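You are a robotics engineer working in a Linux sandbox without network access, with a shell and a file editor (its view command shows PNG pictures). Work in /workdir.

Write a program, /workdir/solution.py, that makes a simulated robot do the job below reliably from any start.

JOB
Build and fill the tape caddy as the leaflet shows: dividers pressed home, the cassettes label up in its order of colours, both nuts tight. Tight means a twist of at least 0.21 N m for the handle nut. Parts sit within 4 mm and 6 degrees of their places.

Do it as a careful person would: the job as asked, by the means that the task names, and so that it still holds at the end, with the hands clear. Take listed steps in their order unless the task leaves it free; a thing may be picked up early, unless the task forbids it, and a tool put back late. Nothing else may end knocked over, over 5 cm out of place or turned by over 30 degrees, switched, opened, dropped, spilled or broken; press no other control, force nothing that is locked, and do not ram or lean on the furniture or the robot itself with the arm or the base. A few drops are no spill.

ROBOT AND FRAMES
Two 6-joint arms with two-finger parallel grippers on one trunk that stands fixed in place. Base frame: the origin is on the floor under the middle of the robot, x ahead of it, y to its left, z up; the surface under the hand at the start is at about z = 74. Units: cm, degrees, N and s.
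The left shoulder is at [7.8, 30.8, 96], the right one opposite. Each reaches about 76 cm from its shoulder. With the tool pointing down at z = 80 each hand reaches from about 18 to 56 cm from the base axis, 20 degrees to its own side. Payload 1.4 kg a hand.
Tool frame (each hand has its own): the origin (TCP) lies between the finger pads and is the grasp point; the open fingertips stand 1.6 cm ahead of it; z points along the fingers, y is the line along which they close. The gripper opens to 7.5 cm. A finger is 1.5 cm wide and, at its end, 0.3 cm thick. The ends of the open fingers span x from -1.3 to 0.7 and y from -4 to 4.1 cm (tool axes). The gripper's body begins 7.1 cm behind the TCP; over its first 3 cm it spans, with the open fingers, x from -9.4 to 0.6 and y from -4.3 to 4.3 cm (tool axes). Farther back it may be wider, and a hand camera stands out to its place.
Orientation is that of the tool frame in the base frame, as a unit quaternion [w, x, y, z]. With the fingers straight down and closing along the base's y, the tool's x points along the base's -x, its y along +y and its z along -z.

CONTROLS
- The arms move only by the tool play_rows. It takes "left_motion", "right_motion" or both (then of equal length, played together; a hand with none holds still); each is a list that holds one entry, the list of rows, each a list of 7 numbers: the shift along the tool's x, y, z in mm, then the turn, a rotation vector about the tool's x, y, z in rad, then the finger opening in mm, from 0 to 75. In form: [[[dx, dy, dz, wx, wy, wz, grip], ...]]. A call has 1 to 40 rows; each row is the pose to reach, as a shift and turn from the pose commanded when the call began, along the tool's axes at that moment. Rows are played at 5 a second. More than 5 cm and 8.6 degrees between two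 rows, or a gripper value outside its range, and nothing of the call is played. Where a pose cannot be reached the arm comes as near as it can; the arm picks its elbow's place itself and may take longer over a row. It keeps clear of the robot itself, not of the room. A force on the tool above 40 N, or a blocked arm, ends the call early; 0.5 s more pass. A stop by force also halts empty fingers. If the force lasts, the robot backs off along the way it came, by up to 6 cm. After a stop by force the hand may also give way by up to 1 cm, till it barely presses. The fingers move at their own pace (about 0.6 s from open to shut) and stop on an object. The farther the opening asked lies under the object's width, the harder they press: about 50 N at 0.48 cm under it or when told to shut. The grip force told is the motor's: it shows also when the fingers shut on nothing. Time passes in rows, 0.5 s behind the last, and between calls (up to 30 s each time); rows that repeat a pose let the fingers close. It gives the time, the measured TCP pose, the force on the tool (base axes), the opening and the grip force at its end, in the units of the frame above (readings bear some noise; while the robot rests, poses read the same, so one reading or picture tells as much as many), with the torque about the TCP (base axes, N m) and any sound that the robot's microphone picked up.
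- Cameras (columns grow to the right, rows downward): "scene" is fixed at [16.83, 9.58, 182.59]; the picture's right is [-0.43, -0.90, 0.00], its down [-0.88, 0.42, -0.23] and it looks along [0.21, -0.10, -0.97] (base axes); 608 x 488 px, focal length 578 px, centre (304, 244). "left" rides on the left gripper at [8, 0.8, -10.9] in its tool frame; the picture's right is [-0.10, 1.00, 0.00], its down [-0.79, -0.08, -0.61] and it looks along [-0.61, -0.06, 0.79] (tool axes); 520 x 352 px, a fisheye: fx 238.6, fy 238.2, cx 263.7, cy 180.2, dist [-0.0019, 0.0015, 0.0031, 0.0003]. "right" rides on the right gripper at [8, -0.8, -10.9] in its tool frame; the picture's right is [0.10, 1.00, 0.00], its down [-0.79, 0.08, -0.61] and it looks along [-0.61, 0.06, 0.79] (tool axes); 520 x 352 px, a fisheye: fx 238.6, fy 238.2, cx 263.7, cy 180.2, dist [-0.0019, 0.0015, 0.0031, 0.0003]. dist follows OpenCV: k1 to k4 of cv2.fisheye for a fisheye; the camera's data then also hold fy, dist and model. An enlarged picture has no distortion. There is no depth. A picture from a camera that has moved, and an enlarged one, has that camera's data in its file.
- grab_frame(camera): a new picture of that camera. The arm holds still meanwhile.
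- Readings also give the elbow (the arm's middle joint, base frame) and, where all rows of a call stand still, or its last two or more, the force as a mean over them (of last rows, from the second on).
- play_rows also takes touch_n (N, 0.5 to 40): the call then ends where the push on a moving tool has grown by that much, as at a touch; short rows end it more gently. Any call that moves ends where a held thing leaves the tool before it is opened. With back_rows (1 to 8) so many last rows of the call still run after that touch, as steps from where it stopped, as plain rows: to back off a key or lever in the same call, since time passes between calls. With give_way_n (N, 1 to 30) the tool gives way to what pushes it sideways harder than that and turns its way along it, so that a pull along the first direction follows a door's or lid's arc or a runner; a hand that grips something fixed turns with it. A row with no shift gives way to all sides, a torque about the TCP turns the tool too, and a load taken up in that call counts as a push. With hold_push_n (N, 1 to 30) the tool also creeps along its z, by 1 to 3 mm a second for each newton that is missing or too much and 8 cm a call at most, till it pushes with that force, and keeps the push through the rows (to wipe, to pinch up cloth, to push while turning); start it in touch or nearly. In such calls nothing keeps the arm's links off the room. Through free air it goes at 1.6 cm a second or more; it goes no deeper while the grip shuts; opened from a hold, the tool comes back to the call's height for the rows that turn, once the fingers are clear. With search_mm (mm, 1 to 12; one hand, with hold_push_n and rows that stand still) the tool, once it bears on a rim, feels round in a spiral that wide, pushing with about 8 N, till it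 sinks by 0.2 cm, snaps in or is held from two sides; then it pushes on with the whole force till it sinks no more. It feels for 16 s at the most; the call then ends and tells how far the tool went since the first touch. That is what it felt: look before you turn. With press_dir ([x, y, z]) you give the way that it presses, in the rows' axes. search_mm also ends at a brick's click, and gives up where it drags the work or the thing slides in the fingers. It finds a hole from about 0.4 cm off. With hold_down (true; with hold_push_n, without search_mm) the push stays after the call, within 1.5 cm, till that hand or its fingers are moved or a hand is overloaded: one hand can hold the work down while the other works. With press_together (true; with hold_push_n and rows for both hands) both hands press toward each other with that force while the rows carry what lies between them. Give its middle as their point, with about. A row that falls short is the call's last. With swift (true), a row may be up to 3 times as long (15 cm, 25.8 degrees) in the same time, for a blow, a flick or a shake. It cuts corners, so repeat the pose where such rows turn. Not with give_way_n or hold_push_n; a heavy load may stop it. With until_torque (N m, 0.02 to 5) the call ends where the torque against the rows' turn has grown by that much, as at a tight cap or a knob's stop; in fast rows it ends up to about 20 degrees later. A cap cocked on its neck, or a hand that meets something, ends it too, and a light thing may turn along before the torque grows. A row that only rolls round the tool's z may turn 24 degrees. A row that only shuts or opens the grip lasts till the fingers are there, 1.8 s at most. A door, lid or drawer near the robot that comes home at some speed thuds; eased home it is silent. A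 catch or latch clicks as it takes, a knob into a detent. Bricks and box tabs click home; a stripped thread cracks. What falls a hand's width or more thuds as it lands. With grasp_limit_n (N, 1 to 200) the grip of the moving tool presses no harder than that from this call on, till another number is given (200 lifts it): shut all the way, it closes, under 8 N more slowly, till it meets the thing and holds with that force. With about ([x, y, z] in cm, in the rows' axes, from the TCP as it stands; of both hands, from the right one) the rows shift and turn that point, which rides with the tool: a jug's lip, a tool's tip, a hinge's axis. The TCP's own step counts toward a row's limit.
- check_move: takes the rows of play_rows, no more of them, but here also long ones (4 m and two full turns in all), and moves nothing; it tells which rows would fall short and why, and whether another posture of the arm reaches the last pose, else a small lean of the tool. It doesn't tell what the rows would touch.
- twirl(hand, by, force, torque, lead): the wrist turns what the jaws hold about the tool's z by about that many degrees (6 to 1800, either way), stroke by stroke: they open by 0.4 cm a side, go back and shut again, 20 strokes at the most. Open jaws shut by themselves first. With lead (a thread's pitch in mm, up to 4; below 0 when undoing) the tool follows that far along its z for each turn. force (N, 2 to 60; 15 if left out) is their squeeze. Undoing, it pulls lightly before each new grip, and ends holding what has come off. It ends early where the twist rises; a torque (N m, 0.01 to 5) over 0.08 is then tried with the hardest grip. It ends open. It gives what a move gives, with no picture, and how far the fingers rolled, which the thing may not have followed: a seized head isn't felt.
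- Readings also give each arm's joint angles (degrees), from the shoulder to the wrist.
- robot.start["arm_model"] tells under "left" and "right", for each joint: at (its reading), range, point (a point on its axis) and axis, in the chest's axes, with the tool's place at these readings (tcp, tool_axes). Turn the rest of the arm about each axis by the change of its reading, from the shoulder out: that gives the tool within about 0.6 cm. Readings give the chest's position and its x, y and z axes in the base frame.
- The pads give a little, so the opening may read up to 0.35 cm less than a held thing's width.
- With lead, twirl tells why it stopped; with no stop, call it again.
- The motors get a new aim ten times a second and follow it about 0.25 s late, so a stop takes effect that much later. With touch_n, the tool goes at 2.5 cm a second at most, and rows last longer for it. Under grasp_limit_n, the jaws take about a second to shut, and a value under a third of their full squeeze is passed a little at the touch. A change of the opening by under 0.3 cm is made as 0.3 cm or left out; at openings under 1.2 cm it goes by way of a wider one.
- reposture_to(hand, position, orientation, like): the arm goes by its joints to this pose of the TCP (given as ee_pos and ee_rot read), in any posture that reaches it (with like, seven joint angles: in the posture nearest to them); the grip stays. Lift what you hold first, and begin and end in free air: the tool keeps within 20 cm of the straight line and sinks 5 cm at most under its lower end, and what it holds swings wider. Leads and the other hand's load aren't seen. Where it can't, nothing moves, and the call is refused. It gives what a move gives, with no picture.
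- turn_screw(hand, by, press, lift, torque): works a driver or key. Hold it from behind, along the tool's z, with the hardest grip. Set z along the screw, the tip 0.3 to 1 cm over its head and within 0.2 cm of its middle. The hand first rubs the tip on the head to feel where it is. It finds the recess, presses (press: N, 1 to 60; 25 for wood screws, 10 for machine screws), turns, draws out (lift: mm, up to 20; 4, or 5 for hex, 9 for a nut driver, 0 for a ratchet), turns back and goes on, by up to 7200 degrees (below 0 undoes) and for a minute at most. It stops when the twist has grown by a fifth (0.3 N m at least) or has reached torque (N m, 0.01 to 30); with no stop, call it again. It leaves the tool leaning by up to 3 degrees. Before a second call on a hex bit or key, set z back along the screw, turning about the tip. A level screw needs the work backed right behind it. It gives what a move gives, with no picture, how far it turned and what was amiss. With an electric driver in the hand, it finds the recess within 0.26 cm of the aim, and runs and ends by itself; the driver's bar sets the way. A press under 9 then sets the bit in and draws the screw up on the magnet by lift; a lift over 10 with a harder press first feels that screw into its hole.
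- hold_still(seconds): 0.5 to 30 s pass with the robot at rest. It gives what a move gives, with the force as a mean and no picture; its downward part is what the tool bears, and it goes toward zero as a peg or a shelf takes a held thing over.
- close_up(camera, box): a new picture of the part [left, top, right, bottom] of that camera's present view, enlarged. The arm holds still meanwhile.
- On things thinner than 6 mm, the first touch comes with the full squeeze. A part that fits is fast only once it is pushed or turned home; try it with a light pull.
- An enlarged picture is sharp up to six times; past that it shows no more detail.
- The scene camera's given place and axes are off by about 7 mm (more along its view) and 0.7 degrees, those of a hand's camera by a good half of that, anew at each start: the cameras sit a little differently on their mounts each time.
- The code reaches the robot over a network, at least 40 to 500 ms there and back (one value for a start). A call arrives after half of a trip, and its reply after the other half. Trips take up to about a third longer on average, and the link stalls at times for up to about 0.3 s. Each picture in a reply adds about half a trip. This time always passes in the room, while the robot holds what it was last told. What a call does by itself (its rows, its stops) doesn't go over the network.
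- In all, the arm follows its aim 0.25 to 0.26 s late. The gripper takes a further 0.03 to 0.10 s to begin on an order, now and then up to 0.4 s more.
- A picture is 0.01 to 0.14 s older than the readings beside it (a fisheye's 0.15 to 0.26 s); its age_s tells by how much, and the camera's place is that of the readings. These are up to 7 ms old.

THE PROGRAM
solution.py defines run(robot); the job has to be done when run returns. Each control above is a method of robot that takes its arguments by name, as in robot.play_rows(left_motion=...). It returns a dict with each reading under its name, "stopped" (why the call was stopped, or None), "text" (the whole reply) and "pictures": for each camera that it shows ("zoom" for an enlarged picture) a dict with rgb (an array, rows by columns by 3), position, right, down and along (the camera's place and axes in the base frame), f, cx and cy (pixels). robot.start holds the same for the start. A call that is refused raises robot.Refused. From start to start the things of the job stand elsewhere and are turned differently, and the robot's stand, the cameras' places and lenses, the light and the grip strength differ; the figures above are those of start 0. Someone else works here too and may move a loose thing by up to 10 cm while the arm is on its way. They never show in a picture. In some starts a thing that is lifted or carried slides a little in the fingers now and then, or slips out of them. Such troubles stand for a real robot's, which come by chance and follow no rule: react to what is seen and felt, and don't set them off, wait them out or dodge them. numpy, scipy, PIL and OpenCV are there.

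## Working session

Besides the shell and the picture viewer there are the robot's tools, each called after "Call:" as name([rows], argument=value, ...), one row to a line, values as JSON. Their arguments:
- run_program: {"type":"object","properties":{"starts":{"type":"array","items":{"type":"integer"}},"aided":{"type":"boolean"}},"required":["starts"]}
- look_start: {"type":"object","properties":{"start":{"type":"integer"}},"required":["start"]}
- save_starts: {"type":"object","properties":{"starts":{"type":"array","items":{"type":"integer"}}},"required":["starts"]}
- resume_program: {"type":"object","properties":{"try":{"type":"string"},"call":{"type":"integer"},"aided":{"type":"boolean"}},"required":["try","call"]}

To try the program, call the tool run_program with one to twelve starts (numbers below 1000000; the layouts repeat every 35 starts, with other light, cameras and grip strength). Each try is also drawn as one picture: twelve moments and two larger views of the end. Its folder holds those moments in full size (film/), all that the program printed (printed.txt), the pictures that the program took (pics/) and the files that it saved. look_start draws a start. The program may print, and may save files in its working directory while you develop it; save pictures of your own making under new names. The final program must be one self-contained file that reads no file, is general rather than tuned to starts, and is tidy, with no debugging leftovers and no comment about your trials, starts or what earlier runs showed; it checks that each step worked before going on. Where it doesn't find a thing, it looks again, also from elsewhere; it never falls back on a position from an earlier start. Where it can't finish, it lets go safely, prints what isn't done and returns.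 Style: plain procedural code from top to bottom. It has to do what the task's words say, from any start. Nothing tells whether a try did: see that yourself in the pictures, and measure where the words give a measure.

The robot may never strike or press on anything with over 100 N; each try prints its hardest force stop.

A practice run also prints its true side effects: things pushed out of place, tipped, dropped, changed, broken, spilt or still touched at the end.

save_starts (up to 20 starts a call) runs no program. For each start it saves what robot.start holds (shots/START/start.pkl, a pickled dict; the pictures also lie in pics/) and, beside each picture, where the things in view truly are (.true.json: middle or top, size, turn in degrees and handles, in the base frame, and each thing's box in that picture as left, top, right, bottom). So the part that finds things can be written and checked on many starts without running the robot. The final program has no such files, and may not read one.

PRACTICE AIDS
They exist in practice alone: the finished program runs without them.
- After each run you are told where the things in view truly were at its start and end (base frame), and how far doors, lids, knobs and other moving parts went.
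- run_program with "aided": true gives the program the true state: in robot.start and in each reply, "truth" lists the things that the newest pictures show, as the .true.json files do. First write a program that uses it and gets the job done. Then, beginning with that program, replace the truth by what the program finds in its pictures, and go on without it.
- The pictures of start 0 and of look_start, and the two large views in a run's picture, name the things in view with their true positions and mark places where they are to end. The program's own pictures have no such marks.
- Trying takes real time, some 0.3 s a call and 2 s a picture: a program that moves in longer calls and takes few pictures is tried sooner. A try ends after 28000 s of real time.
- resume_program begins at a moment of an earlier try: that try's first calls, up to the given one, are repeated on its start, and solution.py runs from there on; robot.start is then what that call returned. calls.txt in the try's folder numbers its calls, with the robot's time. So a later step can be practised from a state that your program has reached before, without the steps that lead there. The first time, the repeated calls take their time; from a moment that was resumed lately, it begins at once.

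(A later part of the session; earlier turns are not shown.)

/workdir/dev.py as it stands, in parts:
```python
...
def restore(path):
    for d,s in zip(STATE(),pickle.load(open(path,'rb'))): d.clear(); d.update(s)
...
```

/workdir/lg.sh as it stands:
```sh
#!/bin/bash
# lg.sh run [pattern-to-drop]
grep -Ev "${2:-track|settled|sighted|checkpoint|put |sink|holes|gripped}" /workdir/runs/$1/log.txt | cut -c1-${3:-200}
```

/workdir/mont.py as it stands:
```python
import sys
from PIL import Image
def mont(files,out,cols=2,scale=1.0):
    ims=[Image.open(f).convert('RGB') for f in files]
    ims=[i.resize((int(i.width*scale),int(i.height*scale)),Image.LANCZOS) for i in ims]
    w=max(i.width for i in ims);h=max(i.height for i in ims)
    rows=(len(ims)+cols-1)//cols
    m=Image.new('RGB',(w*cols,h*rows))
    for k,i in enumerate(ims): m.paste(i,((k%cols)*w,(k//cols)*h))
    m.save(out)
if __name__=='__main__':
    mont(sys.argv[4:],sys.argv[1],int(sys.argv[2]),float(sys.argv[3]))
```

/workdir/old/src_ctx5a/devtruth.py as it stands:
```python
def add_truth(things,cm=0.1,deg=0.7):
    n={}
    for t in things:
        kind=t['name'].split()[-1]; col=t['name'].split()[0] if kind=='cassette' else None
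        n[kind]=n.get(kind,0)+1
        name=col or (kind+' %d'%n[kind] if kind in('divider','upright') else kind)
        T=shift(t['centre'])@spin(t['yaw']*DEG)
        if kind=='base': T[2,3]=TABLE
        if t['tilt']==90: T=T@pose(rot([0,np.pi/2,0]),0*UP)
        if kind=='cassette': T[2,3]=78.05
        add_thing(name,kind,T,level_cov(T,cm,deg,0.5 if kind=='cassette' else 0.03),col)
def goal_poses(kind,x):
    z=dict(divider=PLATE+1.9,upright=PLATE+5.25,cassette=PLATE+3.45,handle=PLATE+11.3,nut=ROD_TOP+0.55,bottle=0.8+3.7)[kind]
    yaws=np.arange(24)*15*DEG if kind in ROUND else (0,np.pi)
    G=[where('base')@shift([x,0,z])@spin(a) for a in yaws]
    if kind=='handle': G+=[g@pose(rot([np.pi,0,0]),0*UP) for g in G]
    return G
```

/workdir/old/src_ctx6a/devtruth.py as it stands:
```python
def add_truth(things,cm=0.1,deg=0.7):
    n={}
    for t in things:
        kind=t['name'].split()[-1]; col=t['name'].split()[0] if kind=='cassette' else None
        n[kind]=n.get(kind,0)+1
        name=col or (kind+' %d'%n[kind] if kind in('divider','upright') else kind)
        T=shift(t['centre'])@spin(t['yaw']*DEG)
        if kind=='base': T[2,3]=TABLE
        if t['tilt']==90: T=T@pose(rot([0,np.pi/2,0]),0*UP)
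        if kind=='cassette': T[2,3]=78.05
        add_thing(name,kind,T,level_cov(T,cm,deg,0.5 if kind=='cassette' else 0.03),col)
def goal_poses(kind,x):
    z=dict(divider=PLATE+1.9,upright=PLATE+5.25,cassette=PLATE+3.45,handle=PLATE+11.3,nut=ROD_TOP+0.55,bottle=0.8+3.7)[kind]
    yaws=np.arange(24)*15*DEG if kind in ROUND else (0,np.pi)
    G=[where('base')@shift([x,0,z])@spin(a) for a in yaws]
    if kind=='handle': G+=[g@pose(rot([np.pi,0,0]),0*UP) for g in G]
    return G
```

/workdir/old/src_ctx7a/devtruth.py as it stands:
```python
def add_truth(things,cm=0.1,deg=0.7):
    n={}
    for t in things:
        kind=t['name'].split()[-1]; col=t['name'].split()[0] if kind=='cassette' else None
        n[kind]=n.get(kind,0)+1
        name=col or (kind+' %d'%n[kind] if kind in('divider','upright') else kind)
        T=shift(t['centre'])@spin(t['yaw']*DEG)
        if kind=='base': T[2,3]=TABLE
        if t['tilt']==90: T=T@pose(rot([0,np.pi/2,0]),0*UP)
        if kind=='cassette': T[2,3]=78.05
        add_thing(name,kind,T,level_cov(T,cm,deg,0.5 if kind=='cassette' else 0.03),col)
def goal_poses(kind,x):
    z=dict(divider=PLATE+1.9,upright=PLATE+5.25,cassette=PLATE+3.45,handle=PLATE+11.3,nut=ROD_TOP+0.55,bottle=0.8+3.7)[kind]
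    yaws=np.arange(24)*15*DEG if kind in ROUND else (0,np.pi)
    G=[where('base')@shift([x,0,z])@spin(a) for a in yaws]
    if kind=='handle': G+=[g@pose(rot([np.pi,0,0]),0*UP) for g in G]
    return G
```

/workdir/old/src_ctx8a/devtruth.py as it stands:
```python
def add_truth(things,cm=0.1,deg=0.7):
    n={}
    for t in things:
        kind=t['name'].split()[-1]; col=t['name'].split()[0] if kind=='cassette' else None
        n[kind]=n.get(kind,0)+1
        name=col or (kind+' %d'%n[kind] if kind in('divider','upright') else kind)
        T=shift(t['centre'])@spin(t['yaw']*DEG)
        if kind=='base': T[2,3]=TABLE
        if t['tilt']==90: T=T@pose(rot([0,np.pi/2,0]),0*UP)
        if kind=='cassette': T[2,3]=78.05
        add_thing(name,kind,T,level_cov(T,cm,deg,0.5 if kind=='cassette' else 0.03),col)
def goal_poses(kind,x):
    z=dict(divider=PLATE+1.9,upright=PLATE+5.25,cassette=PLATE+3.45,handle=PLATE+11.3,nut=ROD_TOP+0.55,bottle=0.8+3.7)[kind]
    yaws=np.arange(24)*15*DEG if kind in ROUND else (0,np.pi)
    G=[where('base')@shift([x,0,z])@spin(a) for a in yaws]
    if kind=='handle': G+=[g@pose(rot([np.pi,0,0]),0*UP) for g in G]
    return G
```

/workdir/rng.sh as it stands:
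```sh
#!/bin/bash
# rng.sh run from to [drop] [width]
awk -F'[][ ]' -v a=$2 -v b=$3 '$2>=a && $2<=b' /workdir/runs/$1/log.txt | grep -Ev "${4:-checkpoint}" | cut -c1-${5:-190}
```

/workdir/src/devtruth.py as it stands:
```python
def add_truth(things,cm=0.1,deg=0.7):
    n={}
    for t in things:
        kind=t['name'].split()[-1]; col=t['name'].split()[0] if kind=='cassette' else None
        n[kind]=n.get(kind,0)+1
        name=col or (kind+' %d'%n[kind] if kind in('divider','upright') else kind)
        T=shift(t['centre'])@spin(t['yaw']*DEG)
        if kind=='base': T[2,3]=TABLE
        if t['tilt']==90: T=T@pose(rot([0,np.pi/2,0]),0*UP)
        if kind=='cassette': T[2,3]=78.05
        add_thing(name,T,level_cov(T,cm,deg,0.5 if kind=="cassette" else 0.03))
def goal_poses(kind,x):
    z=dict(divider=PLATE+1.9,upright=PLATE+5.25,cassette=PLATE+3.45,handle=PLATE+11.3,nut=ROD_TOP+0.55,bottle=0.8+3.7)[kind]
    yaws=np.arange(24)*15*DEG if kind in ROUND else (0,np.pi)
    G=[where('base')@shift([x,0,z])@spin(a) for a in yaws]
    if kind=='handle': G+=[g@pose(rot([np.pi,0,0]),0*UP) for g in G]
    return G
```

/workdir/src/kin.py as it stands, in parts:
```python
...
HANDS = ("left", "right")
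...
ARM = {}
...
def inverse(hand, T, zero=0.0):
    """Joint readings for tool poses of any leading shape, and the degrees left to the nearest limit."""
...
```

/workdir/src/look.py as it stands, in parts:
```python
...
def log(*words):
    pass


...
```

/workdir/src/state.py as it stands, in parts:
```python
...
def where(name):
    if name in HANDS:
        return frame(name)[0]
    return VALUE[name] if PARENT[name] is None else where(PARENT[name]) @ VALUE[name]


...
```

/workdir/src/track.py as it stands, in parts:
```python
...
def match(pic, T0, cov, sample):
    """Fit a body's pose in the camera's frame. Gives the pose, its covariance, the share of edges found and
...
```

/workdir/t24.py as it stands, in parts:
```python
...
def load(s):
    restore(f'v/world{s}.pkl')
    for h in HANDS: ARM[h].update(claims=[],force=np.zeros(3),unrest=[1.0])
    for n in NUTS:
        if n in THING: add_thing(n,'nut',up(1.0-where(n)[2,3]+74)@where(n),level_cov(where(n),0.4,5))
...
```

```bash
cd /workdir; ./rng.sh 026_start3 100 137 "track|checkpoint|File|\^|guesses|marks" 160 | tail -30; tail -5 runs/026_start3/calls.txt | cut -c1-300; grep -c . runs/026_start3/log.txt; ./lg.sh 026_start3 "track|settled|sighted|checkpoint|put |sink|holes|gripped|guesses" 150 | head -70
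```

```text
[102 218s 41] SHIFTED leaflet
[102 218s 41] SETBACK pick
[104 218s 42] SHIFTED leaflet
[105 218s 45] RELOCATE leaflet scene [0.48 0.48 0.45 0.45 0.44 0.43 0.34 0.34 0.34 0.34 0.34 0.34]
[108 233s 48] RELOCATE leaflet scene [0.68 0.68 0.68 0.68 0.68 0.68 0.68 0.68 0.68 0.68 0.68 0.68]
[108 233s 49] PLAN divider 5 7.99 [('right', 6.0, [33.0, -36.0, 74.7]), ('right', 3.8, [39.0, -9.0, 77.0]), ('right', 1.4, [50.2, 5.8, 77.9])]
[112 248s 50] SHIFTED leaflet
[112 248s 50] SETBACK pick
[114 248s 50] SHIFTED leaflet
[115 248s 54] RELOCATE leaflet scene [0.43 0.42 0.42 0.42 0.42 0.41 0.41 0.38 0.38 0.38 0.37 0.36]
[118 265s 58] RELOCATE leaflet scene [0.69 0.69 0.69 0.69 0.69 0.69 0.69 0.69 0.69 0.69 0.69 0.69]
[118 265s 59] PLAN divider 5 8.26 [('right', 3.8, [33.0, -46.5, 74.7]), ('right', 3.8, [39.0, -9.0, 77.0]), ('right', 1.4, [50.3, 5.7, 77.9])]
[121 278s 60] SHIFTED leaflet
[121 278s 60] SETBACK pick
[123 278s 61] SHIFTED leaflet
[124 278s 65] RELOCATE leaflet scene [0.51 0.51 0.51 0.51 0.51 0.51 0.51 0.51 0.51 0.51 0.51 0.51]
[127 294s 68] RELOCATE leaflet scene [0.69 0.69 0.69 0.69 0.69 0.69 0.69 0.69 0.69 0.69 0.69 0.69]
[127 294s 69] PLAN divider 5 8.15 [('right', 3.8, [33.0, -46.5, 74.7]), ('right', 3.8, [39.0, -9.0, 77.0]), ('right', 1.4, [50.3, 5.7, 77.9])]
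[130 306s 70] SHIFTED leaflet
[130 306s 70] SETBACK pick
[132 306s 70] SHIFTED leaflet
[133 306s 74] RELOCATE leaflet scene [0.46 0.46 0.46 0.46 0.46 0.46 0.46 0.46 0.46 0.45 0.45 0.42]
[136 323s 78] RELOCATE leaflet scene [0.69 0.69 0.69 0.69 0.69 0.69 0.69 0.69 0.69 0.69 0.69 0.69]
[136 323s 79] PLAN divider 5 7.72 [('right', 6.0, [33.0, -46.5, 74.7]), ('right', 6.0, [39.0, -9.0, 75.9]), ('left', 1.4, [50.3, 5.7, 77.9])]
[137 335s 80] CRASH Traceback (most recent call last):
133 309.1 s close_up
134 315.0 s play_rows
135 323.1 s play_rows
136 323.4 s close_up
137 334.6 s play_rows
353
[4 9s 1] marks leaflet [0.86]
[5 9s 2] marks base [0.49 0.89]
[6 9s 2] marks rack [0.9]
[7 9s 3] marks handle [1.   0.32]
[8 9s 4] marks bottle [0.82 0.38]
[9 9s 4] marks upright 1 [1.  0.2]
[10 9s 5] marks upright 2 [0.99 0.2 ]
[11 9s 5] marks divider 1 [1.   0.15]
[12 9s 6] marks divider 2 [0.98 0.22]
[13 9s 7] marks divider 3 [0.96 0.33]
[13 9s 7] FLIP divider 3
[14 9s 7] marks divider 4 [0.97 0.27]
[15 9s 8] marks divider 5 [0.99 0.11]
[16 9s 9] marks nut 1 [0.44 0.93]
[17 9s 9] marks nut 2 []
[18 9s 9] marks nut 2 [0.38 0.95]
[20 27s 10] calibrate left 0.84 294 0.942 [-1.19 -0.2  -0.74  0.25  0.58 -0.4 ]
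[22 31s 10] calibrate left 0.801 271 0.775 [-0.17  0.27  0.3   0.23  0.16 -0.31]
[24 37s 10] calibrate left 0.802 324 2.93 [ 0.6  -0.46  0.11 -0.12 -0.11 -0.26]
[27 42s 11] calibrate left 0.92 286 1.95 [ 0.22 -0.07 -0.01 -0.07 -0.13  0.01]
[30 50s 11] calibrate left 0.808 317 3.9 [-0.14 -0.04 -0.07 -0.11 -0.07  0.21]
[30 50s 11] mount left 0.983 [ 0.33 -0.04 13.96] [ 0.23 -0.04 13.92]
[32 57s 11] calibrate right 0.76 287 0.559 [-0.24 -0.86 -0.87 -1.09 -0.29  0.61]
[34 61s 11] calibrate right 0.827 300 3.25 [-0.39 -0.18  0.68 -0.05  0.67 -0.18]
[37 69s 11] calibrate right 0.851 302 4.22 [ 0.68  0.57  0.06 -0.1  -0.37 -0.24]
[39 69s 12] marks divider 6 [0.92 0.18]
[41 73s 12] calibrate right 0.836 244 0.591 [-0.02  0.    0.07  0.03  0.07 -0.02]
[43 80s 12] calibrate right 0.803 284 5.1 [-0.23 -0.27 -0.07 -0.27  0.08  0.19]
[43 80s 12] mount right 1 [-0.31 -0.15 12.8 ] [-0.3  -0.25 12.97]
[44 80s 12] colours leaflet ['green', 'red', 'blue', 'yellow', 'purple', 'orange', 'black'] [0.43 0.49 0.51 1.11 0.29 1.11 0.32] [4.09 3.79 2.7  2.09 
[47 85s 13] colours rack ['purple', 'red', 'black', 'yellow', 'green', 'orange', 'blue'] [0.41 0.42 0.81 1.04 1.81 2.76 1.47] [3.03 3.14 2.22 3.13 3.3
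[49 88s 13] colours rack ['purple', 'red', 'black', 'yellow', 'green', 'orange', 'blue'] [0.23 0.27 0.27 0.78 0.97 1.81 0.2 ] [2.98 3.18 2.31 1.99 4.9
[49 88s 13] ORDER ['green', 'red', 'blue', 'yellow', 'purple', 'orange', 'black'] missing []
[49 88s 13] SHUT IN nut 1
[49 88s 14] ASIDE PLAN nut 1 [('left', 2.9, [31.5, 10.5, 74.8])]
[81 148s 17] FLIP divider 5
[81 148s 19] PLAN divider 5 6.91 [('right', 6.0, [33.0, -46.5, 74.7]), ('right', 6.0, [37.5, -12.0, 75.9]), ('left', 1.4, [50.2, 5.8, 77.9])]
[84 157s 20] SHIFTED leaflet
[84 157s 20] SETBACK pick
[86 157s 21] SHIFTED leaflet
[87 157s 25] RELOCATE leaflet scene [0.46 0.46 0.46 0.46 0.46 0.46 0.46 0.46 0.46 0.46 0.46 0.46]
[90 175s 29] RELOCATE leaflet scene [0.68 0.68 0.68 0.68 0.68 0.68 0.68 0.68 0.68 0.68 0.68 0.68]
[90 175s 30] PLAN divider 5 6.95 [('right', 6.0, [33.0, -46.5, 74.7]), ('right', 6.0, [39.0, -9.0, 75.9]), ('left', 1.4, [50.2, 5.7, 77.9])]
[93 187s 31] SHIFTED leaflet
[93 187s 31] SETBACK pick
[95 187s 32] SHIFTED leaflet
[96 187s 36] RELOCATE leaflet scene [0.46 0.46 0.45 0.44 0.37 0.37 0.37 0.37 0.37 0.37 0.28 0.28]
[99 205s 39] RELOCATE leaflet scene [0.69 0.69 0.69 0.69 0.69 0.69 0.69 0.69 0.69 0.69 0.69 0.69]
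[99 205s 40] PLAN divider 5 7.82 [('right', 6.0, [33.0, -36.0, 74.7]), ('right', 3.8, [39.0, -9.0, 77.0]), ('right', 1.4, [50.2, 5.7, 77.9])]
[102 218s 41] SHIFTED leaflet
[102 218s 41] SETBACK pick
[104 218s 42] SHIFTED leaflet
[105 218s 45] RELOCATE leaflet scene [0.48 0.48 0.45 0.45 0.44 0.43 0.34 0.34 0.34 0.34 0.34 0.34]
[108 233s 48] RELOCATE leaflet scene [0.68 0.68 0.68 0.68 0.68 0.68 0.68 0.68 0.68 0.68 0.68 0.68]
[108 233s 49] PLAN divider 5 7.99 [('right', 6.0, [33.0, -36.0, 74.7]), ('right', 3.8, [39.0, -9.0, 77.0]), ('right', 1.4, [50.2, 5.8, 77.9])]
[112 248s 50] SHIFTED leaflet
[112 248s 50] SETBACK pick
[114 248s 50] SHIFTED leaflet
[115 248s 54] RELOCATE leaflet scene [0.43 0.42 0.42 0.42 0.42 0.41 0.41 0.38 0.38 0.38 0.37 0.36]
[118 265s 58] RELOCATE leaflet scene [0.69 0.69 0.69 0.69 0.69 0.69 0.69 0.69 0.69 0.69 0.69 0.69]
[118 265s 59] PLAN divider 5 8.26 [('right', 3.8, [33.0, -46.5, 74.7]), ('right', 3.8, [39.0, -9.0, 77.0]), ('right', 1.4, [50.3, 5.7, 77.9])]
[121 278s 60] SHIFTED leaflet
[121 278s 60] SETBACK pick
[123 278s 61] SHIFTED leaflet
[124 278s 65] RELOCATE leaflet scene [0.51 0.51 0.51 0.51 0.51 0.51 0.51 0.51 0.51 0.51 0.51 0.51]
[127 294s 68] RELOCATE leaflet scene [0.69 0.69 0.69 0.69 0.69 0.69 0.69 0.69 0.69 0.69 0.69 0.69]
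[127 294s 69] PLAN divider 5 8.15 [('right', 3.8, [33.0, -46.5, 74.7]), ('right', 3.8, [39.0, -9.0, 77.0]), ('right', 1.4, [50.3, 5.7, 77.9])]
[130 306s 70] SHIFTED leaflet
[130 306s 70] SETBACK pick
[132 306s 70] SHIFTED leaflet
```

```bash
cd /workdir; ./rng.sh 026_start12 828 895 "checkpoint|track scene" 200 | grep -Ev "track (left|right) (green|blue|yellow|purple|orange|black|rack|base|divider|upright|nut|handle|bottle)"
```

```text
[829 1430s 84] inspected green left True 0.418
[829 1430s 84] DONE green
[830 1430s 84] PLAN red 1.92 [('left', 1.7, [51.2, 17.6, 79.4])]
[833 1436s 85] track left red share 0.895 57 surprise 2.54 [ 0.11 -0.03  0.04 -0.04  0.27 -0.11] 
[833 1436s 85] holes black 1 0.914 [0.24 0.23] True False 0.7
[833 1436s 85] holes yellow 1 0.929 [0.25 0.28] True False 0.7
[835 1440s 85] track left red share 0.87 108 surprise 0.598 [ 0.    0.02  0.01  0.05  0.03 -0.31] 
[835 1440s 85] holes red 1 0.879 [0.2  0.24] True False 0.7
[835 1440s 85] holes purple 1 0.864 [0.43] True False 0.7
[835 1440s 85] holes black 1 0.855 [0.4] True False 1.4
[835 1440s 85] holes yellow 1 0.797 [0.64 0.25] True False 1.4
[835 1440s 85] settled 0 0.0737 [-0.3  0.1  0.3]
[839 1446s 85] track left red share 0.837 147 surprise 0.952 [-0.02  0.05  0.01  0.07 -0.11  0.13] 
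[839 1446s 85] settled 0 0.046 [0.6 0.1 1.4]
[840 1448s 85] gripped red 1.66 1.7
[841 1451s 85] play_rows ODD {'stopped': 'stopped in row 7 (left hand): the held thing left the tool; the commanded pose is now the measured one'}
[843 1453s 85] LOST red
[843 1453s 85] SETBACK pick
[846 1457s 86] guesses cassette []
[846 1457s 87] guesses cassette []
[848 1462s 88] guesses cassette [(3.6, 0.15, [39.4, 47.3, 78.0], 2.0)]
[848 1462s 88] guesses cassette []
[849 1462s 88] guesses cassette [(12.6, 0.2, [40.3, 45.5, 77.4], 0.03), (11.3, 0.22, [39.0, 47.5, 80.2], 6.0), (9.6, 0.42, [39.4, 47.3, 78.0], 2.0), (3.9, 0.15, [33.7, 47.5, 86.5], 6.0)]
[849 1462s 89] marks red [0.74 0.51 0.82 0.28]
[849 1462s 89] holes red 1 0.561 [0.25 0.23] True False None
[851 1470s 89] track left red share 0.919 99 surprise 3.19 [ 0.22  0.17 -0.07  0.28 -0.24  0.45] 
[851 1470s 89] holes red 1 0.95 [0.36 0.32] True False 1.4
[851 1470s 89] confirm red True
[851 1470s 89] PLAN red 2.01 [('left', 1.7, [51.2, 17.7, 79.4])]
[854 1474s 90] track left red share 0.808 78 surprise 1.9 [-0.1   0.02  0.04  0.01  0.38  0.11] 
[854 1474s 90] holes red 1 0.901 [0.21 0.23] True False 1.4
[854 1474s 90] holes purple 1 0.867 [0.44] True False 1.3
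[854 1474s 90] holes black 1 0.91 [0.27 0.22] True False 1.4
[854 1474s 90] holes yellow 1 0.883 [0.32 0.25] True False 1.4
[856 1479s 90] track left red share 0.829 117 surprise 2.8 [-0.08  0.05 -0.    0.12 -0.12  0.29] 
[856 1479s 90] holes red 1 0.783 [0.19 0.23] True False 1.4
[856 1479s 90] holes purple 1 0.772 [0.49] True False 1.3
[856 1479s 90] holes black 1 0.762 [0.54] True False 1.4
[856 1479s 90] holes yellow 1 0.705 [0.28] True False 1.4
[856 1479s 90] settled 0 0.195 [ 1.59  1.19 -0.07]
[861 1486s 90] track left red share 0.808 151 surprise 1.91 [-0.05 -0.01 -0.03 -0.03  0.01 -0.03] 
[861 1486s 90] settled 0 0.128 [0.  0.4 0.5]
[862 1488s 90] gripped red 1.66 1.7
[863 1491s 90] play_rows ODD {'stopped': 'stopped in row 7 (left hand): the held thing left the tool; the commanded pose is now the measured one'}
[865 1493s 91] LOST red
[865 1493s 91] SETBACK pick
[868 1497s 92] guesses cassette []
[868 1497s 92] guesses cassette []
[870 1502s 93] guesses cassette [(19.8, 0.33, [27.5, 49.4, 74.8], 0.03), (19.1, 0.32, [28.3, 48.6, 74.8], 0.03), (18.2, 0.28, [29.9, 46.5, 77.4], 0.03), (17.6, 0.31, [28.6, 46.9, 77.2], 6.0)]
[870 1502s 93] guesses cassette [(19.8, 0.33, [27.5, 49.4, 74.8], 0.03), (18.4, 0.31, [28.5, 50.2, 74.8], 0.03)]
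[871 1502s 94] guesses cassette [(16.5, 0.26, [27.3, 48.6, 76.9], 6.0), (16.0, 0.3, [28.5, 48.1, 77.0], 6.0), (15.6, 0.24, [28.2, 46.4, 78.6], 6.0)]
[871 1502s 94] marks red [ 0.12  0.1  -0.05]
[872 1502s 95] guesses cassette [(17.8, 0.28, [27.5, 49.0, 76.8], 6.0), (17.8, 0.29, [28.0, 48.0, 76.9], 6.0), (17.4, 0.28, [28.1, 48.2, 78.1], 6.0), (15.9, 0.24, [30.7, 45.5, 77.4], 0.03)]
[872 1502s 95] marks red [ 0.05  0.09 -0.01  0.04]
[873 1502s 95] guesses cassette [(18.1, 0.28, [28.0, 48.3, 78.1], 6.0), (17.9, 0.27, [27.8, 48.4, 77.5], 6.0), (17.2, 0.26, [28.9, 45.7, 77.4], 0.03)]
[873 1502s 95] marks red [-0.01  0.06  0.02]
[874 1502s 96] guesses cassette [(13.9, 0.24, [39.3, 48.0, 80.2], 6.0), (12.6, 0.23, [38.6, 46.9, 80.2], 6.0), (12.4, 0.51, [39.3, 50.6, 78.0], 2.0), (5.5, 0.24, [39.5, 47.3, 78.0], 2.0)]
[874 1502s 96] marks red [0.75 0.66 0.49 0.87]
[874 1502s 96] holes red 1 0.609 [0.33 0.3 ] True False None
[876 1516s 97] track left red share 0.826 115 surprise 0.846 [-0.09 -0.03  0.   -0.01  0.18  0.29] 
[876 1516s 97] holes red 1 0.951 [0.3  0.79] False False 1.4
[876 1516s 97] confirm red True
[876 1516s 97] PLAN red 2.13 [('left', 1.7, [51.2, 17.7, 79.4])]
[879 1519s 97] track left red share 0.841 63 surprise 2.48 [-0.12  0.01  0.02  0.02  0.26 -0.21] 
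[879 1519s 98] holes red 1 0.88 [0.21 0.21] True False 1.4
[879 1519s 98] holes purple 1 0.884 [0.31] True False 1.3
[881 1523s 98] track left red share 0.87 115 surprise 2.02 [-0.06  0.07  0.02  0.09 -0.08  0.36] 
[881 1523s 98] holes red 1 0.758 [0.23 0.23] True False 1.4
[881 1523s 98] holes purple 1 0.742 [0.45] True False 1.33
[881 1523s 98] holes black 1 0.736 [0.31] True False 1.4
[881 1523s 98] holes yellow 1 0.691 [0.32] True False 1.4
[881 1523s 98] settled 0 0.185 [ 1.2  0.6 -0.1]
[885 1529s 98] track left red share 0.918 171 surprise 2.66 [ 0.03  0.02  0.01 -0.2   0.07 -0.14] 
[886 1531s 98] settled 1 0.141 [ 1.6  0.7 -1.3]
[887 1534s 98] gripped red 1.66 1.7
[889 1537s 98] track left red share 0.914 139 surprise 1.56 [-0.02  0.07 -0.    0.12  0.36  0.01] 
[889 1537s 98] holes red 1 0.631 [0.57 0.27] True False 1.4
[893 1546s 99] track left red share 0.942 139 surprise 0.699 [ 0.    0.04 -0.02  0.03  0.06 -0.02] 
[893 1546s 99] holes red 1 0.631 [0.48 0.27] True False 1.4
[895 1546s 99] track left red share 0.942 120 surprise 0.372 [-0.    0.01 -0.01  0.04  0.02  0.03] 
[895 1546s 99] sighted left doubt 0.026 [-0.04 -0.2   7.97 -0.01  0.14  0.02]
[895 1546s 99] settled 0 0.193 [-3.   0.5 -1. ]
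```

```bash
cd /workdir; cat > t64.py <<'EOF'
import re,sys,glob,numpy as np,collections
for f in sorted(glob.glob(f'runs/{sys.argv[1]}*/log.txt')):
    D=collections.defaultdict(list)
    for l in open(f):
        m=re.match(r'\[(\d+) .*track (\w+) ([a-z]+)( \d)? share ([\d.e-]+) (\d+) surprise ([\d.e+-]+)',l)
        if m:
            k=m[3] if m[3] in('base','rack','leaflet','divider','upright','nut','bottle','handle') else 'cass'
            D[(m[2]=='scene',k)].append((float(m[5]),int(m[6]),float(m[7]),int(m[1])))
    print(f)
    for k in sorted(D):
        a=np.array(D[k]); i=np.argsort(a[:,0])[:3]
        print('  ','scene' if k[0] else 'hand ',k[1],len(a),'med %.2f'%np.median(a[:,0]),'low',[(a[j,0],int(a[j,1]),int(a[j,3])) for j in i].__repr__().replace('np.float64',''),'maxsur %.0f'%a[:,2].max())
EOF
python t64.py 026_start1
```

```text
runs/026_start10/log.txt
   hand  base 163 med 0.86 low [((0.641), 298, 1094), ((0.648), 216, 561), ((0.66), 100, 1264)] maxsur 99
   hand  bottle 20 med 0.85 low [((0.718), 39, 1727), ((0.723), 83, 1702), ((0.75), 12, 75)] maxsur 4
   hand  cass 144 med 0.89 low [((0.5), 90, 1175), ((0.622), 90, 1164), ((0.709), 86, 1115)] maxsur 485
   hand  divider 148 med 0.95 low [((0.292), 48, 163), ((0.35), 20, 744), ((0.438), 16, 742)] maxsur 62
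   hand  handle 22 med 0.97 low [((0.72), 50, 1210), ((0.72), 50, 1208), ((0.731), 52, 742)] maxsur 3
   hand  nut 73 med 0.86 low [((0.684), 19, 443), ((0.714), 14, 914), ((0.733), 30, 1146)] maxsur 39
   hand  rack 14 med 0.90 low [((0.71), 62, 1115), ((0.739), 218, 962), ((0.766), 47, 800)] maxsur 7
   hand  upright 39 med 0.97 low [((0.63), 27, 1239), ((0.758), 33, 1013), ((0.76), 25, 852)] maxsur 73
   scene base 146 med 0.94 low [((0.712), 52, 1724), ((0.742), 93, 1491), ((0.774), 106, 588)] maxsur 79
   scene bottle 84 med 0.92 low [((0.722), 18, 1699), ((0.833), 24, 89), ((0.833), 24, 739)] maxsur 0
   scene cass 18 med 0.83 low [((0.667), 39, 933), ((0.706), 34, 1039), ((0.724), 29, 1090)] maxsur 471
   scene divider 105 med 1.00 low [((0.769), 26, 237), ((0.833), 18, 137), ((0.857), 14, 313)] maxsur 74
   scene handle 79 med 0.98 low [((0.855), 83, 1215), ((0.857), 28, 442), ((0.88), 25, 106)] maxsur 0
   scene leaflet 91 med 0.70 low [((0.609), 92, 409), ((0.643), 115, 1715), ((0.643), 115, 1510)] maxsur 3
   scene nut 111 med 1.00 low [((0.947), 19, 1193), ((1.0), 22, 73), ((1.0), 22, 77)] maxsur 1
   scene rack 85 med 1.00 low [((0.812), 16, 1112), ((0.818), 22, 303), ((0.857), 21, 336)] maxsur 6
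   scene upright 83 med 0.97 low [((0.886), 35, 353), ((0.886), 35, 289), ((0.895), 38, 604)] maxsur 3
runs/026_start12/log.txt
   hand  base 171 med 0.90 low [((0.488), 86, 406), ((0.531), 32, 600), ((0.622), 74, 261)] maxsur 57
   hand  bottle 18 med 0.90 low [((0.73), 111, 1759), ((0.762), 42, 166), ((0.766), 77, 1752)] maxsur 28
   hand  cass 140 med 0.90 low [((0.533), 75, 1181), ((0.647), 51, 879), ((0.691), 55, 833)] maxsur 279
   hand  divider 136 med 0.96 low [((0.211), 19, 1201), ((0.472), 36, 235), ((0.488), 41, 246)] maxsur 77
   hand  handle 14 med 1.00 low [((0.688), 80, 1227), ((0.757), 37, 1750), ((0.894), 104, 1248)] maxsur 4
   hand  nut 79 med 0.93 low [((0.609), 23, 835), ((0.731), 26, 1750), ((0.775), 80, 1352)] maxsur 10
   hand  rack 19 med 0.94 low [((0.704), 54, 879), ((0.722), 54, 979), ((0.771), 35, 833)] maxsur 23
   hand  upright 43 med 0.97 low [((0.677), 31, 932), ((0.725), 51, 1252), ((0.783), 46, 1085)] maxsur 4
   scene base 148 med 0.85 low [((0.405), 42, 621), ((0.455), 77, 587), ((0.463), 54, 597)] maxsur 30
   scene bottle 50 med 1.00 low [((0.0), 15, 51), ((0.0), 12, 116), ((0.0), 20, 1453)] maxsur 1
   scene cass 16 med 0.84 low [((0.636), 33, 1014), ((0.688), 32, 1123), ((0.72), 25, 853)] maxsur 13
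   scene divider 60 med 0.93 low [((0.231), 13, 512), ((0.333), 15, 128), ((0.385), 13, 116)] maxsur 4
   scene handle 72 med 1.00 low [((0.0), 16, 878), ((0.0556), 18, 866), ((0.0714), 14, 1029)] maxsur 0
   scene leaflet 93 med 0.92 low [((0.743), 70, 1249), ((0.768), 69, 1251), ((0.83), 88, 727)] maxsur 2
   scene nut 87 med 1.00 low [((0.389), 18, 866), ((0.722), 18, 1276), ((0.909), 22, 706)] maxsur 0
   scene rack 93 med 0.83 low [((0.6), 30, 1492), ((0.633), 30, 1466), ((0.633), 30, 1764)] maxsur 3
   scene upright 73 med 0.96 low [((0.571), 14, 381), ((0.571), 14, 354), ((0.643), 14, 367)] maxsur 1
runs/026_start13/log.txt
   hand  base 170 med 0.87 low [((0.275), 40, 420), ((0.5), 36, 1065), ((0.571), 14, 713)] maxsur 141
   hand  bottle 20 med 0.86 low [((0.763), 114, 1725), ((0.778), 18, 618), ((0.783), 23, 249)] maxsur 7
   hand  cass 134 med 0.89 low [((0.567), 67, 834), ((0.57), 79, 1243), ((0.66), 97, 1179)] maxsur 49
   hand  divider 132 med 0.94 low [((0.48), 50, 347), ((0.481), 52, 425), ((0.556), 27, 571)] maxsur 9
   hand  handle 13 med 0.97 low [((0.704), 108, 1308), ((0.729), 48, 1280), ((0.739), 46, 1278)] maxsur 5
   hand  leaflet 1 med 0.91 low [((0.912), 125, 51)] maxsur 15
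   hand  nut 58 med 0.88 low [((0.667), 15, 889), ((0.739), 23, 761), ((0.74), 73, 1620)] maxsur 18
   hand  rack 14 med 0.95 low [((0.875), 48, 836), ((0.898), 59, 889), ((0.921), 38, 1027)] maxsur 8
   hand  upright 40 med 0.96 low [((0.696), 23, 1312), ((0.707), 41, 65), ((0.75), 36, 693)] maxsur 5
   scene base 155 med 0.91 low [((0.692), 52, 1151), ((0.694), 36, 1200), ((0.699), 83, 615)] maxsur 61
   scene bottle 60 med 0.88 low [((0.625), 24, 248), ((0.75), 24, 455), ((0.792), 24, 137)] maxsur 1
   scene cass 16 med 0.79 low [((0.207), 29, 1181), ((0.615), 39, 1106), ((0.625), 40, 1121)] maxsur 159
   scene divider 164 med 1.00 low [((0.167), 12, 422), ((0.312), 16, 115), ((0.812), 16, 293)] maxsur 3
   scene handle 78 med 0.98 low [((0.0), 12, 219), ((0.641), 39, 831), ((0.667), 39, 833)] maxsur 2
   scene leaflet 107 med 0.68 low [((0.465), 71, 139), ((0.465), 71, 137), ((0.465), 71, 173)] maxsur 3
   scene nut 123 med 1.00 low [((0.75), 16, 1348), ((0.75), 16, 1325), ((0.812), 16, 1497)] maxsur 1
   scene rack 90 med 0.97 low [((0.727), 33, 305), ((0.742), 31, 318), ((0.75), 20, 570)] maxsur 10
   scene upright 99 med 1.00 low [((0.907), 43, 641), ((0.917), 12, 166), ((0.93), 43, 657)] maxsur 4
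```

```bash
cd /workdir; ./rng.sh 026_start13 1085 1200 "checkpoint|track|holes" 150
```

```text
[1086 1555s 166] settled 0 0.154 [-0.9 -0.9  0.4]
[1091 1561s 166] settled 0 0.0909 [-1.6 -0.9  0.4]
[1092 1563s 166] gripped orange 1.67 1.7
[1100 1576s 167] sighted left doubt 0.025 [ 0.12  0.38  7.59  0.3  -0.09 -0.43]
[1101 1579s 167] settled 1 0.175 [ 1.4 -1.5 -0.6]
[1104 1581s 167] sighted left doubt 0.021 [-0.04 -0.34  4.27  0.23 -0.06  0.23]
[1106 1581s 168] sighted scene doubt 0.020 [-0.03 -0.32  4.28  0.17 -0.08  0.22]
[1111 1589s 168] settled 5 0.0325 [-2.3  2.9 -0.7]
[1112 1590s 168] sink -0.43 [ 0.7  0.4 -1.4] [ 0.82  0.48 38.03  0.09 -0.07  0.04]
[1113 1591s 168] sink -0.173 [-2.9  1.4  1. ] [-1.07 -0.03 37.78 -0.14  0.13 -0.02]
[1114 1593s 168] sink 0.1 [-0.1  0.2  0.6] [-1.03 -1.31 37.65 -0.17  0.28  0.07]
[1115 1594s 168] sink 0.335 [ 1.9 -0.2  6.1] [-0.89 -1.2  37.19 -0.39  0.29  0.18]
[1115 1594s 168] BLOCKED orange 3.83
[1119 1596s 168] sighted left doubt 0.024 [ 0.03  0.17  3.88  0.51 -0.05 -0.04]
[1121 1596s 169] sighted scene doubt 0.019 [ 0.03  0.18  3.88  0.5  -0.07 -0.05]
[1124 1603s 169] sighted right doubt 0.042 [ 0.17  0.17  3.92  0.45 -0.05 -0.27]
[1125 1606s 169] settled 1 0.0349 [ 2.1 -2.5 -1. ]
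[1126 1607s 169] sink -0.104 [-3.5  2.6 -0.9] [-1.43 -0.32 40.18  0.07  0.08 -0.17]
[1127 1608s 169] sink -0.0719 [ 1.4 -0.8  4.8] [-0.05 -0.11 37.76 -0.04 -0.   -0.04]
[1127 1608s 169] BLOCKED orange 3.86
[1133 1615s 169] settled 4 0.0732 [-1.  -0.3 -1.1]
[1134 1616s 169] sink -0.0516 [ 1.1 -0.4 -0.3] [-1.45 -2.66 42.16 -0.05  0.25  0.04]
[1135 1618s 169] sink -0.137 [-1.2  1.1 -2.1] [ 0.28 -1.73 38.52  0.09  0.01 -0.02]
[1136 1619s 169] sink 0.0322 [ 0.7 -1.7  5.8] [ 0.2  -1.64 37.42  0.09  0.01 -0.02]
[1136 1619s 169] BLOCKED orange 3.85
[1144 1627s 170] settled 6 0.0689 [-2.3  3.3 -1.4]
[1145 1628s 170] sink -0.0764 [ 0.2 -0.4 -0.4] [ 0.05  1.77 38.3   0.24 -0.2   0.04]
[1146 1629s 170] sink 0.121 [ 1.5 -1.8  4. ] [ 0.27  0.29 37.53  0.02 -0.18  0.15]
[1146 1629s 170] BLOCKED orange 3.81
[1150 1630s 170] sighted left doubt 0.023 [ 0.01  0.21  3.87  0.3  -0.29  0.29]
[1152 1630s 171] sighted scene doubt 0.038 [-0.1   0.31  3.89  0.26 -0.32  0.15]
[1155 1634s 171] sighted right doubt 0.046 [-0.05  0.32  3.89  0.15 -0.39  0.29]
[1156 1637s 171] settled 1 0.052 [ 2.9 -2.2 -0.5]
[1157 1638s 172] sink -0.277 [ 0.1  0.2 -0.6] [ 0.08 -0.4  40.24  0.05  0.17  0.08]
[1158 1639s 172] sink -0.186 [ 2.5 -2.2  1.3] [ 0.48  0.15 38.39  0.04  0.18  0.08]
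[1159 1640s 172] sink -0.00573 [ 1.6 -2.   6. ] [ 0.63 -0.2  37.44 -0.07  0.07  0.1 ]
[1159 1640s 172] BLOCKED orange 3.86
[1163 1644s 172] settled 2 0.0616 [-0.3 -0.8 -0.5]
[1164 1645s 172] sink -0.109 [ 1.8 -1.7  3.2] [-1.46  0.36 38.07  0.02 -0.06 -0.06]
[1165 1646s 172] sink 0.0998 [-0.1 -1.7  6.1] [-1.16  0.5  37.42 -0.09 -0.06 -0.07]
[1165 1646s 172] BLOCKED orange 3.86
[1169 1650s 172] settled 2 0.0717 [-2.2  1.2 -1.1]
[1170 1651s 172] sink -0.186 [ 2.2 -1.9 -0.3] [ 2.64  1.   40.17  0.27 -0.29  0.23]
[1171 1652s 172] sink -0.393 [ 2.3 -2.7 -0.5] [ 2.24  0.96 35.37  0.05 -0.15 -0.15]
[1172 1653s 172] sink -0.107 [-2.7  2.4 -1. ] [ 1.05 -0.64 35.45 -0.2   0.09 -0.09]
[1173 1654s 172] sink -0.044 [ 0.5 -0.7  0.8] [ 2.06 -0.58 33.25 -0.09  0.1  -0.09]
[1174 1655s 172] sink -0.183 [ 0.6 -0.3 -0.6] [ 2.65  0.4  29.11 -0.09 -0.09  0.08]
[1175 1657s 172] sink 0.041 [-0.9  0.9 -1.2] [ 0.99 -0.15 18.34 -0.1   0.1  -0.08]
[1176 1658s 172] sink -0.025 [-0.8  0.5 -0.1] [ 0.04 -0.42 14.35 -0.21  0.07 -0.2 ]
[1177 1659s 172] sink -0.123 [ 1.9 -1.  -0.3] [-1.2  -0.18 10.29  0.14  0.02  0.06]
[1179 1659s 172] sighted left doubt 0.023 [-0.14 -0.09  0.99  0.03 -0.01  0.2 ]
[1181 1659s 173] sighted scene doubt 0.052 [-0.16 -0.06  0.99  0.05 -0.04  0.04]
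[1184 1663s 173] sighted right doubt 0.037 [-0.13 -0.03  1.02  0.01 -0.    0.07]
[1186 1666s 173] settled 2 0.0741 [-1.3  1.3 -1.2]
[1187 1667s 173] sink -0.0775 [ 1.   0.2 -0.2] [-0.04 -0.43 12.14 -0.23 -0.01  0.07]
[1188 1668s 173] sink -0.0368 [-2.8  1.8 -1. ] [-0.04  0.47  9.72  0.02 -0.12  0.1 ]
[1189 1669s 173] sink -0.109 [-2.5  2.7 -0.5] [ 1.11  0.43  6.25  0.14 -0.33  0.15]
[1190 1670s 173] sink -0.0646 [ 0.2 -0.7  0. ] [ 0.55  0.12  3.8   0.26  0.2  -0.09]
[1191 1671s 173] sink -0.0851 [-0.9  1.8 -1.3] [-0.12  0.42  0.65  0.04  0.07 -0.07]
[1192 1672s 173] sink 0.105 [-2.3  2.5  1.5] [ 0.18 -0.22 -0.48  0.15  0.08 -0.07]
[1193 1674s 173] sink 0.365 [-0.3 -0.7  7.3] [-0.56  0.76 -0.86  0.15 -0.06 -0.16]
[1196 1678s 173] FITTED orange 0 [-0.35  0.37 -0.4   0.    0.   -0.06]
[1199 1681s 173] inspected orange left True 0.28
[1199 1681s 173] DONE orange
[1200 1681s 174] PLAN black 2.33 [('left', 1.7, [48.8, -8.2, 79.4])]
```

```bash
cd /workdir; ls runs/026_start13/o11[4-8]*; python mont.py v/a.jpg 3 1.0 runs/026_start13/o{1149,1150,1152,1154,1155,1184}.jpg; ./rng.sh 026_start13 1147 1155 "checkpoint|holes" 150;  ./rng.sh 026_start13 1178 1184 "checkpoint|holes" 150
```

```text
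runs/026_start13/o1148.jpg
runs/026_start13/o1149.jpg
runs/026_start13/o1150.jpg
runs/026_start13/o1151.jpg
runs/026_start13/o1152.jpg
runs/026_start13/o1154.jpg
runs/026_start13/o1155.jpg
runs/026_start13/o1161.jpg
runs/026_start13/o1167.jpg
runs/026_start13/o1178.jpg
runs/026_start13/o1179.jpg
runs/026_start13/o1180.jpg
runs/026_start13/o1181.jpg
runs/026_start13/o1183.jpg
runs/026_start13/o1184.jpg
[1148 1630s 170] track left orange share 0.717 120 surprise 0.262 [-0.   -0.   -0.   -0.   -0.02  0.01] 
[1149 1630s 170] track left base share 0.957 115 surprise 1.67 [-0.01 -0.05  0.04  0.04 -0.05 -0.23] 
[1150 1630s 170] track left base share 0.721 43 surprise 1.05 [ 0.   -0.    0.01  0.03 -0.07 -0.06] 
[1150 1630s 170] track left orange share 0.722 97 surprise 0.683 [-0.   -0.02 -0.01 -0.07  0.01  0.02] 
[1150 1630s 170] sighted left doubt 0.023 [ 0.01  0.21  3.87  0.3  -0.29  0.29]
[1151 1630s 170] track scene base share 0.692 52 surprise 2.92 [-0.02  0.06  0.02 -0.03  0.07 -0.03] 
[1152 1630s 171] track scene base share 0.746 279 surprise 17 [-0.1   0.03  0.04 -0.05 -0.03  0.1 ] WIDE
[1152 1630s 171] track scene orange share 0.649 37 surprise 2.68 [ 0.01  0.04  0.03  0.05 -0.04 -0.09] 
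[1152 1630s 171] sighted scene doubt 0.038 [-0.1   0.31  3.89  0.26 -0.32  0.15]
[1154 1634s 171] track right base share 0.955 67 surprise 0.764 [-0.02  0.05  0.03  0.06  0.02  0.08] 
[1155 1634s 171] track right base share 0.604 227 surprise 7.1 [-0.05 -0.01 -0.02 -0.01  0.16 -0.12] WIDE
[1155 1634s 171] track right orange share 0.932 73 surprise 2.09 [ 0.06  0.02  0.    0.08 -0.03  0.02] 
[1155 1634s 171] sighted right doubt 0.046 [-0.05  0.32  3.89  0.15 -0.39  0.29]
[1178 1659s 172] track left base share 0.955 112 surprise 0.6 [ 0.02 -0.06 -0.01 -0.01 -0.01  0.13] 
[1179 1659s 172] track left base share 0.813 455 surprise 13.2 [-0.04  0.02  0.03 -0.07 -0.06 -0.28] WIDE
[1179 1659s 172] track left orange share 0.66 97 surprise 2.3 [-0.   -0.03 -0.02 -0.17  0.06  0.04] 
[1179 1659s 172] sighted left doubt 0.023 [-0.14 -0.09  0.99  0.03 -0.01  0.2 ]
[1180 1659s 172] track scene base share 0.789 38 surprise 2.69 [ 0.06 -0.03 -0.01  0.03 -0.07  0.08] 
[1181 1659s 173] track scene base share 0.727 205 surprise 3.23 [-0.02  0.03 -0.    0.04 -0.12  0.16] WIDE
[1181 1659s 173] track scene orange share 0.207 29 surprise 0.277 [ 0.    0.01  0.01  0.02  0.01 -0.04] 
[1181 1659s 173] sighted scene doubt 0.052 [-0.16 -0.06  0.99  0.05 -0.04  0.04]
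[1183 1663s 173] track right base share 0.938 65 surprise 3.16 [ 0.07  0.12 -0.07  0.15 -0.07  0.05] 
[1184 1663s 173] track right base share 0.713 115 surprise 1.62 [ 0.    0.01  0.02 -0.08  0.08 -0.12] 
[1184 1663s 173] track right orange share 0.8 50 surprise 5.67 [ 0.05  0.    0.05  0.01 -0.03  0.05] 
[1184 1663s 173] sighted right doubt 0.037 [-0.13 -0.03  1.02  0.01 -0.    0.07]
```

View /workdir/v/a.jpg

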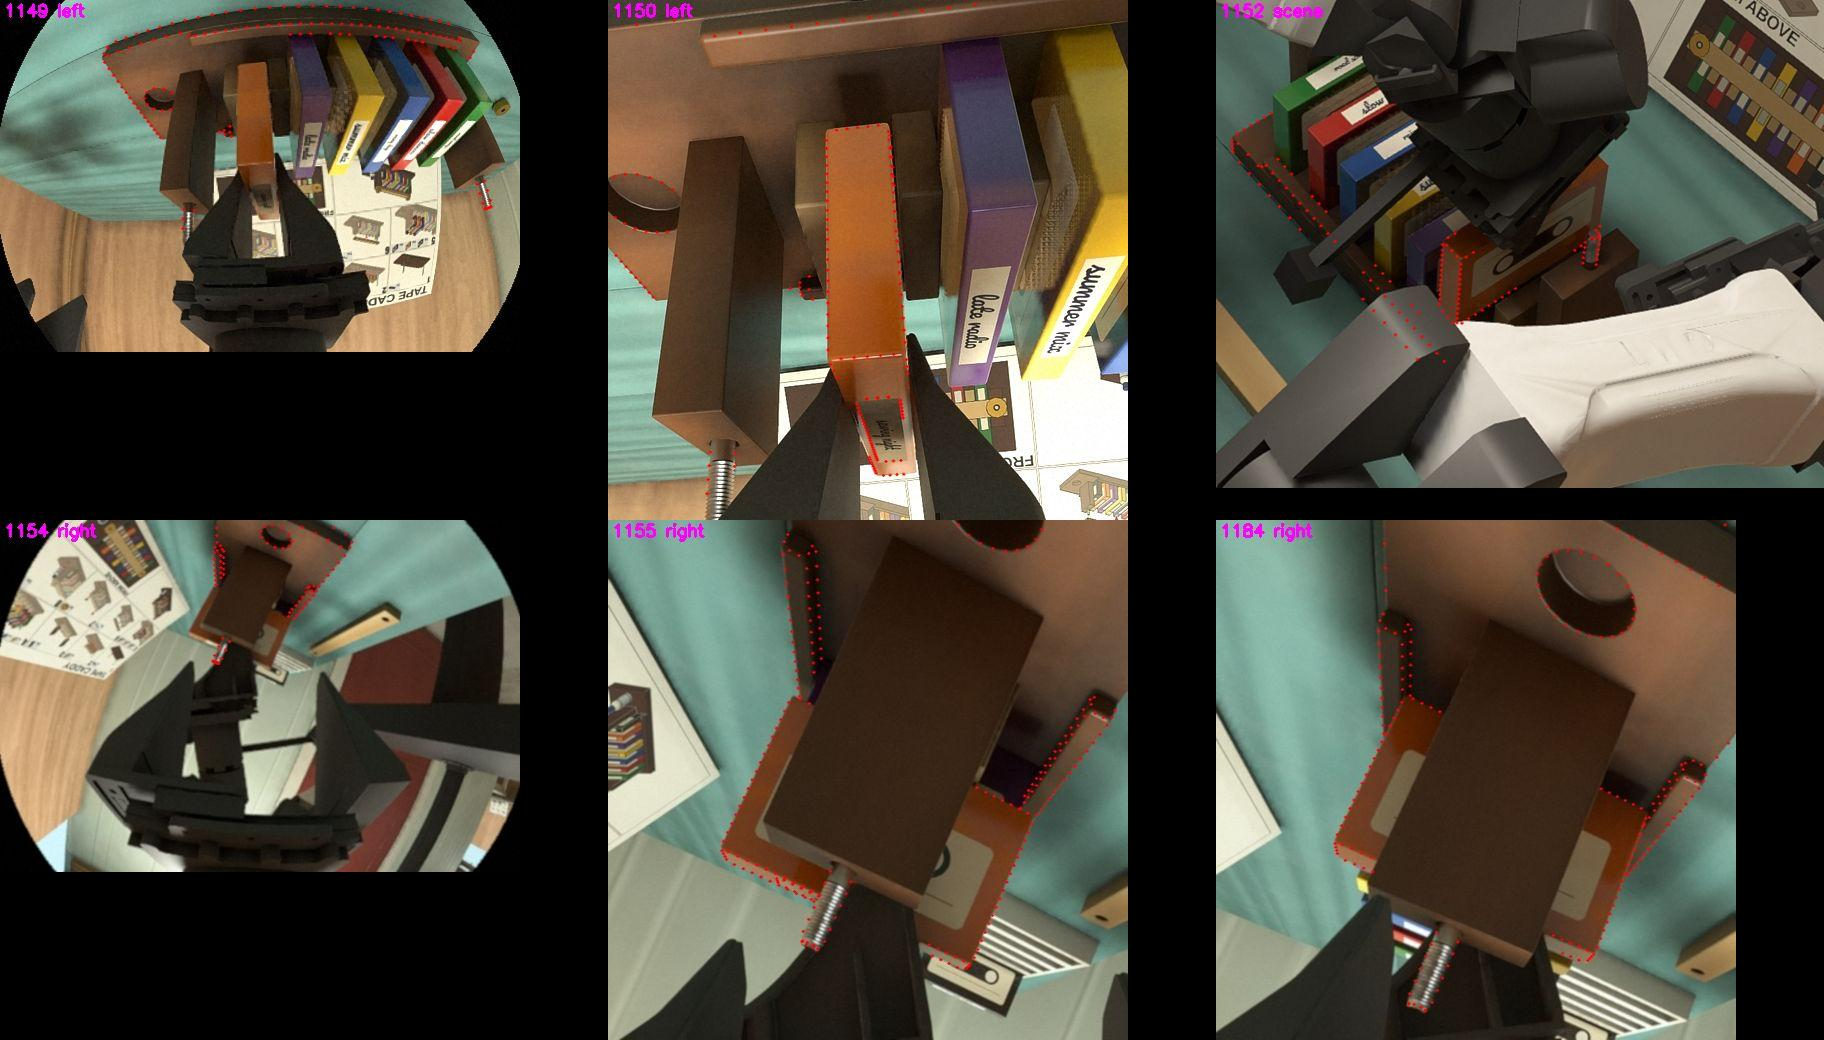

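```bash
cd /workdir; export OMP_NUM_THREADS=1 OPENBLAS_NUM_THREADS=1; cat > /tmp/t.py <<'EOF'
exec(open('dev.py').read())
restore('runs/026_start3/state0137.pkl'); rec=pickle.load(open('runs/026_start3/rec.pkl','rb'))
for r in rec[-4:]:
    print(r[:4],np.degrees(inverse(r[1],r[4])[0]),np.degrees(inverse(r[1],r[5])[0]))
for h in HANDS: print(np.degrees(ARM[h]['range']).T, np.degrees(ARM[h]['bend']), ARM[h]['out'], ARM[h]['drop'])
print(where('divider 5')[:3,3])
EOF
python /tmp/t.py
```

```text
(128, 'right', 'go', 'reach') [10.981 52.625 52.723 50.107 92.8    5.372] [10.908 51.891 53.678 49.863 92.83   5.247]
(134, 'left', 'go', '<genexpr>') [-37.319  -8.898 102.362  73.701  90.004   0.002] [-37.662  -8.811 102.363  73.736  89.89   -0.196]
(135, 'right', 'go', '<genexpr>') [-123.48    -6.386  105.166   62.015   90.002    0.008] [-123.684   -6.394  104.982   62.196   89.658   -0.291]
(137, 'right', 'go', 'reach') [-57.861  -7.475  33.573  74.157  57.011 -53.996] [-58.186  -7.056  32.584  74.667  57.172 -53.664]
[[-148.  -88.    2.  -88.    2. -118.]
 [ 173.  118.  175.   88.  178.  118.]] 13.757833465090263 2.003397114902584 7.397522765687636
[[-148.  -88.    2.  -88.    2. -118.]
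 [ 173.  118.  175.   88.  178.  118.]] 13.778205847197858 1.9961212388028942 7.406325550195357
[ 57.567 -20.875  74.7  ]
```

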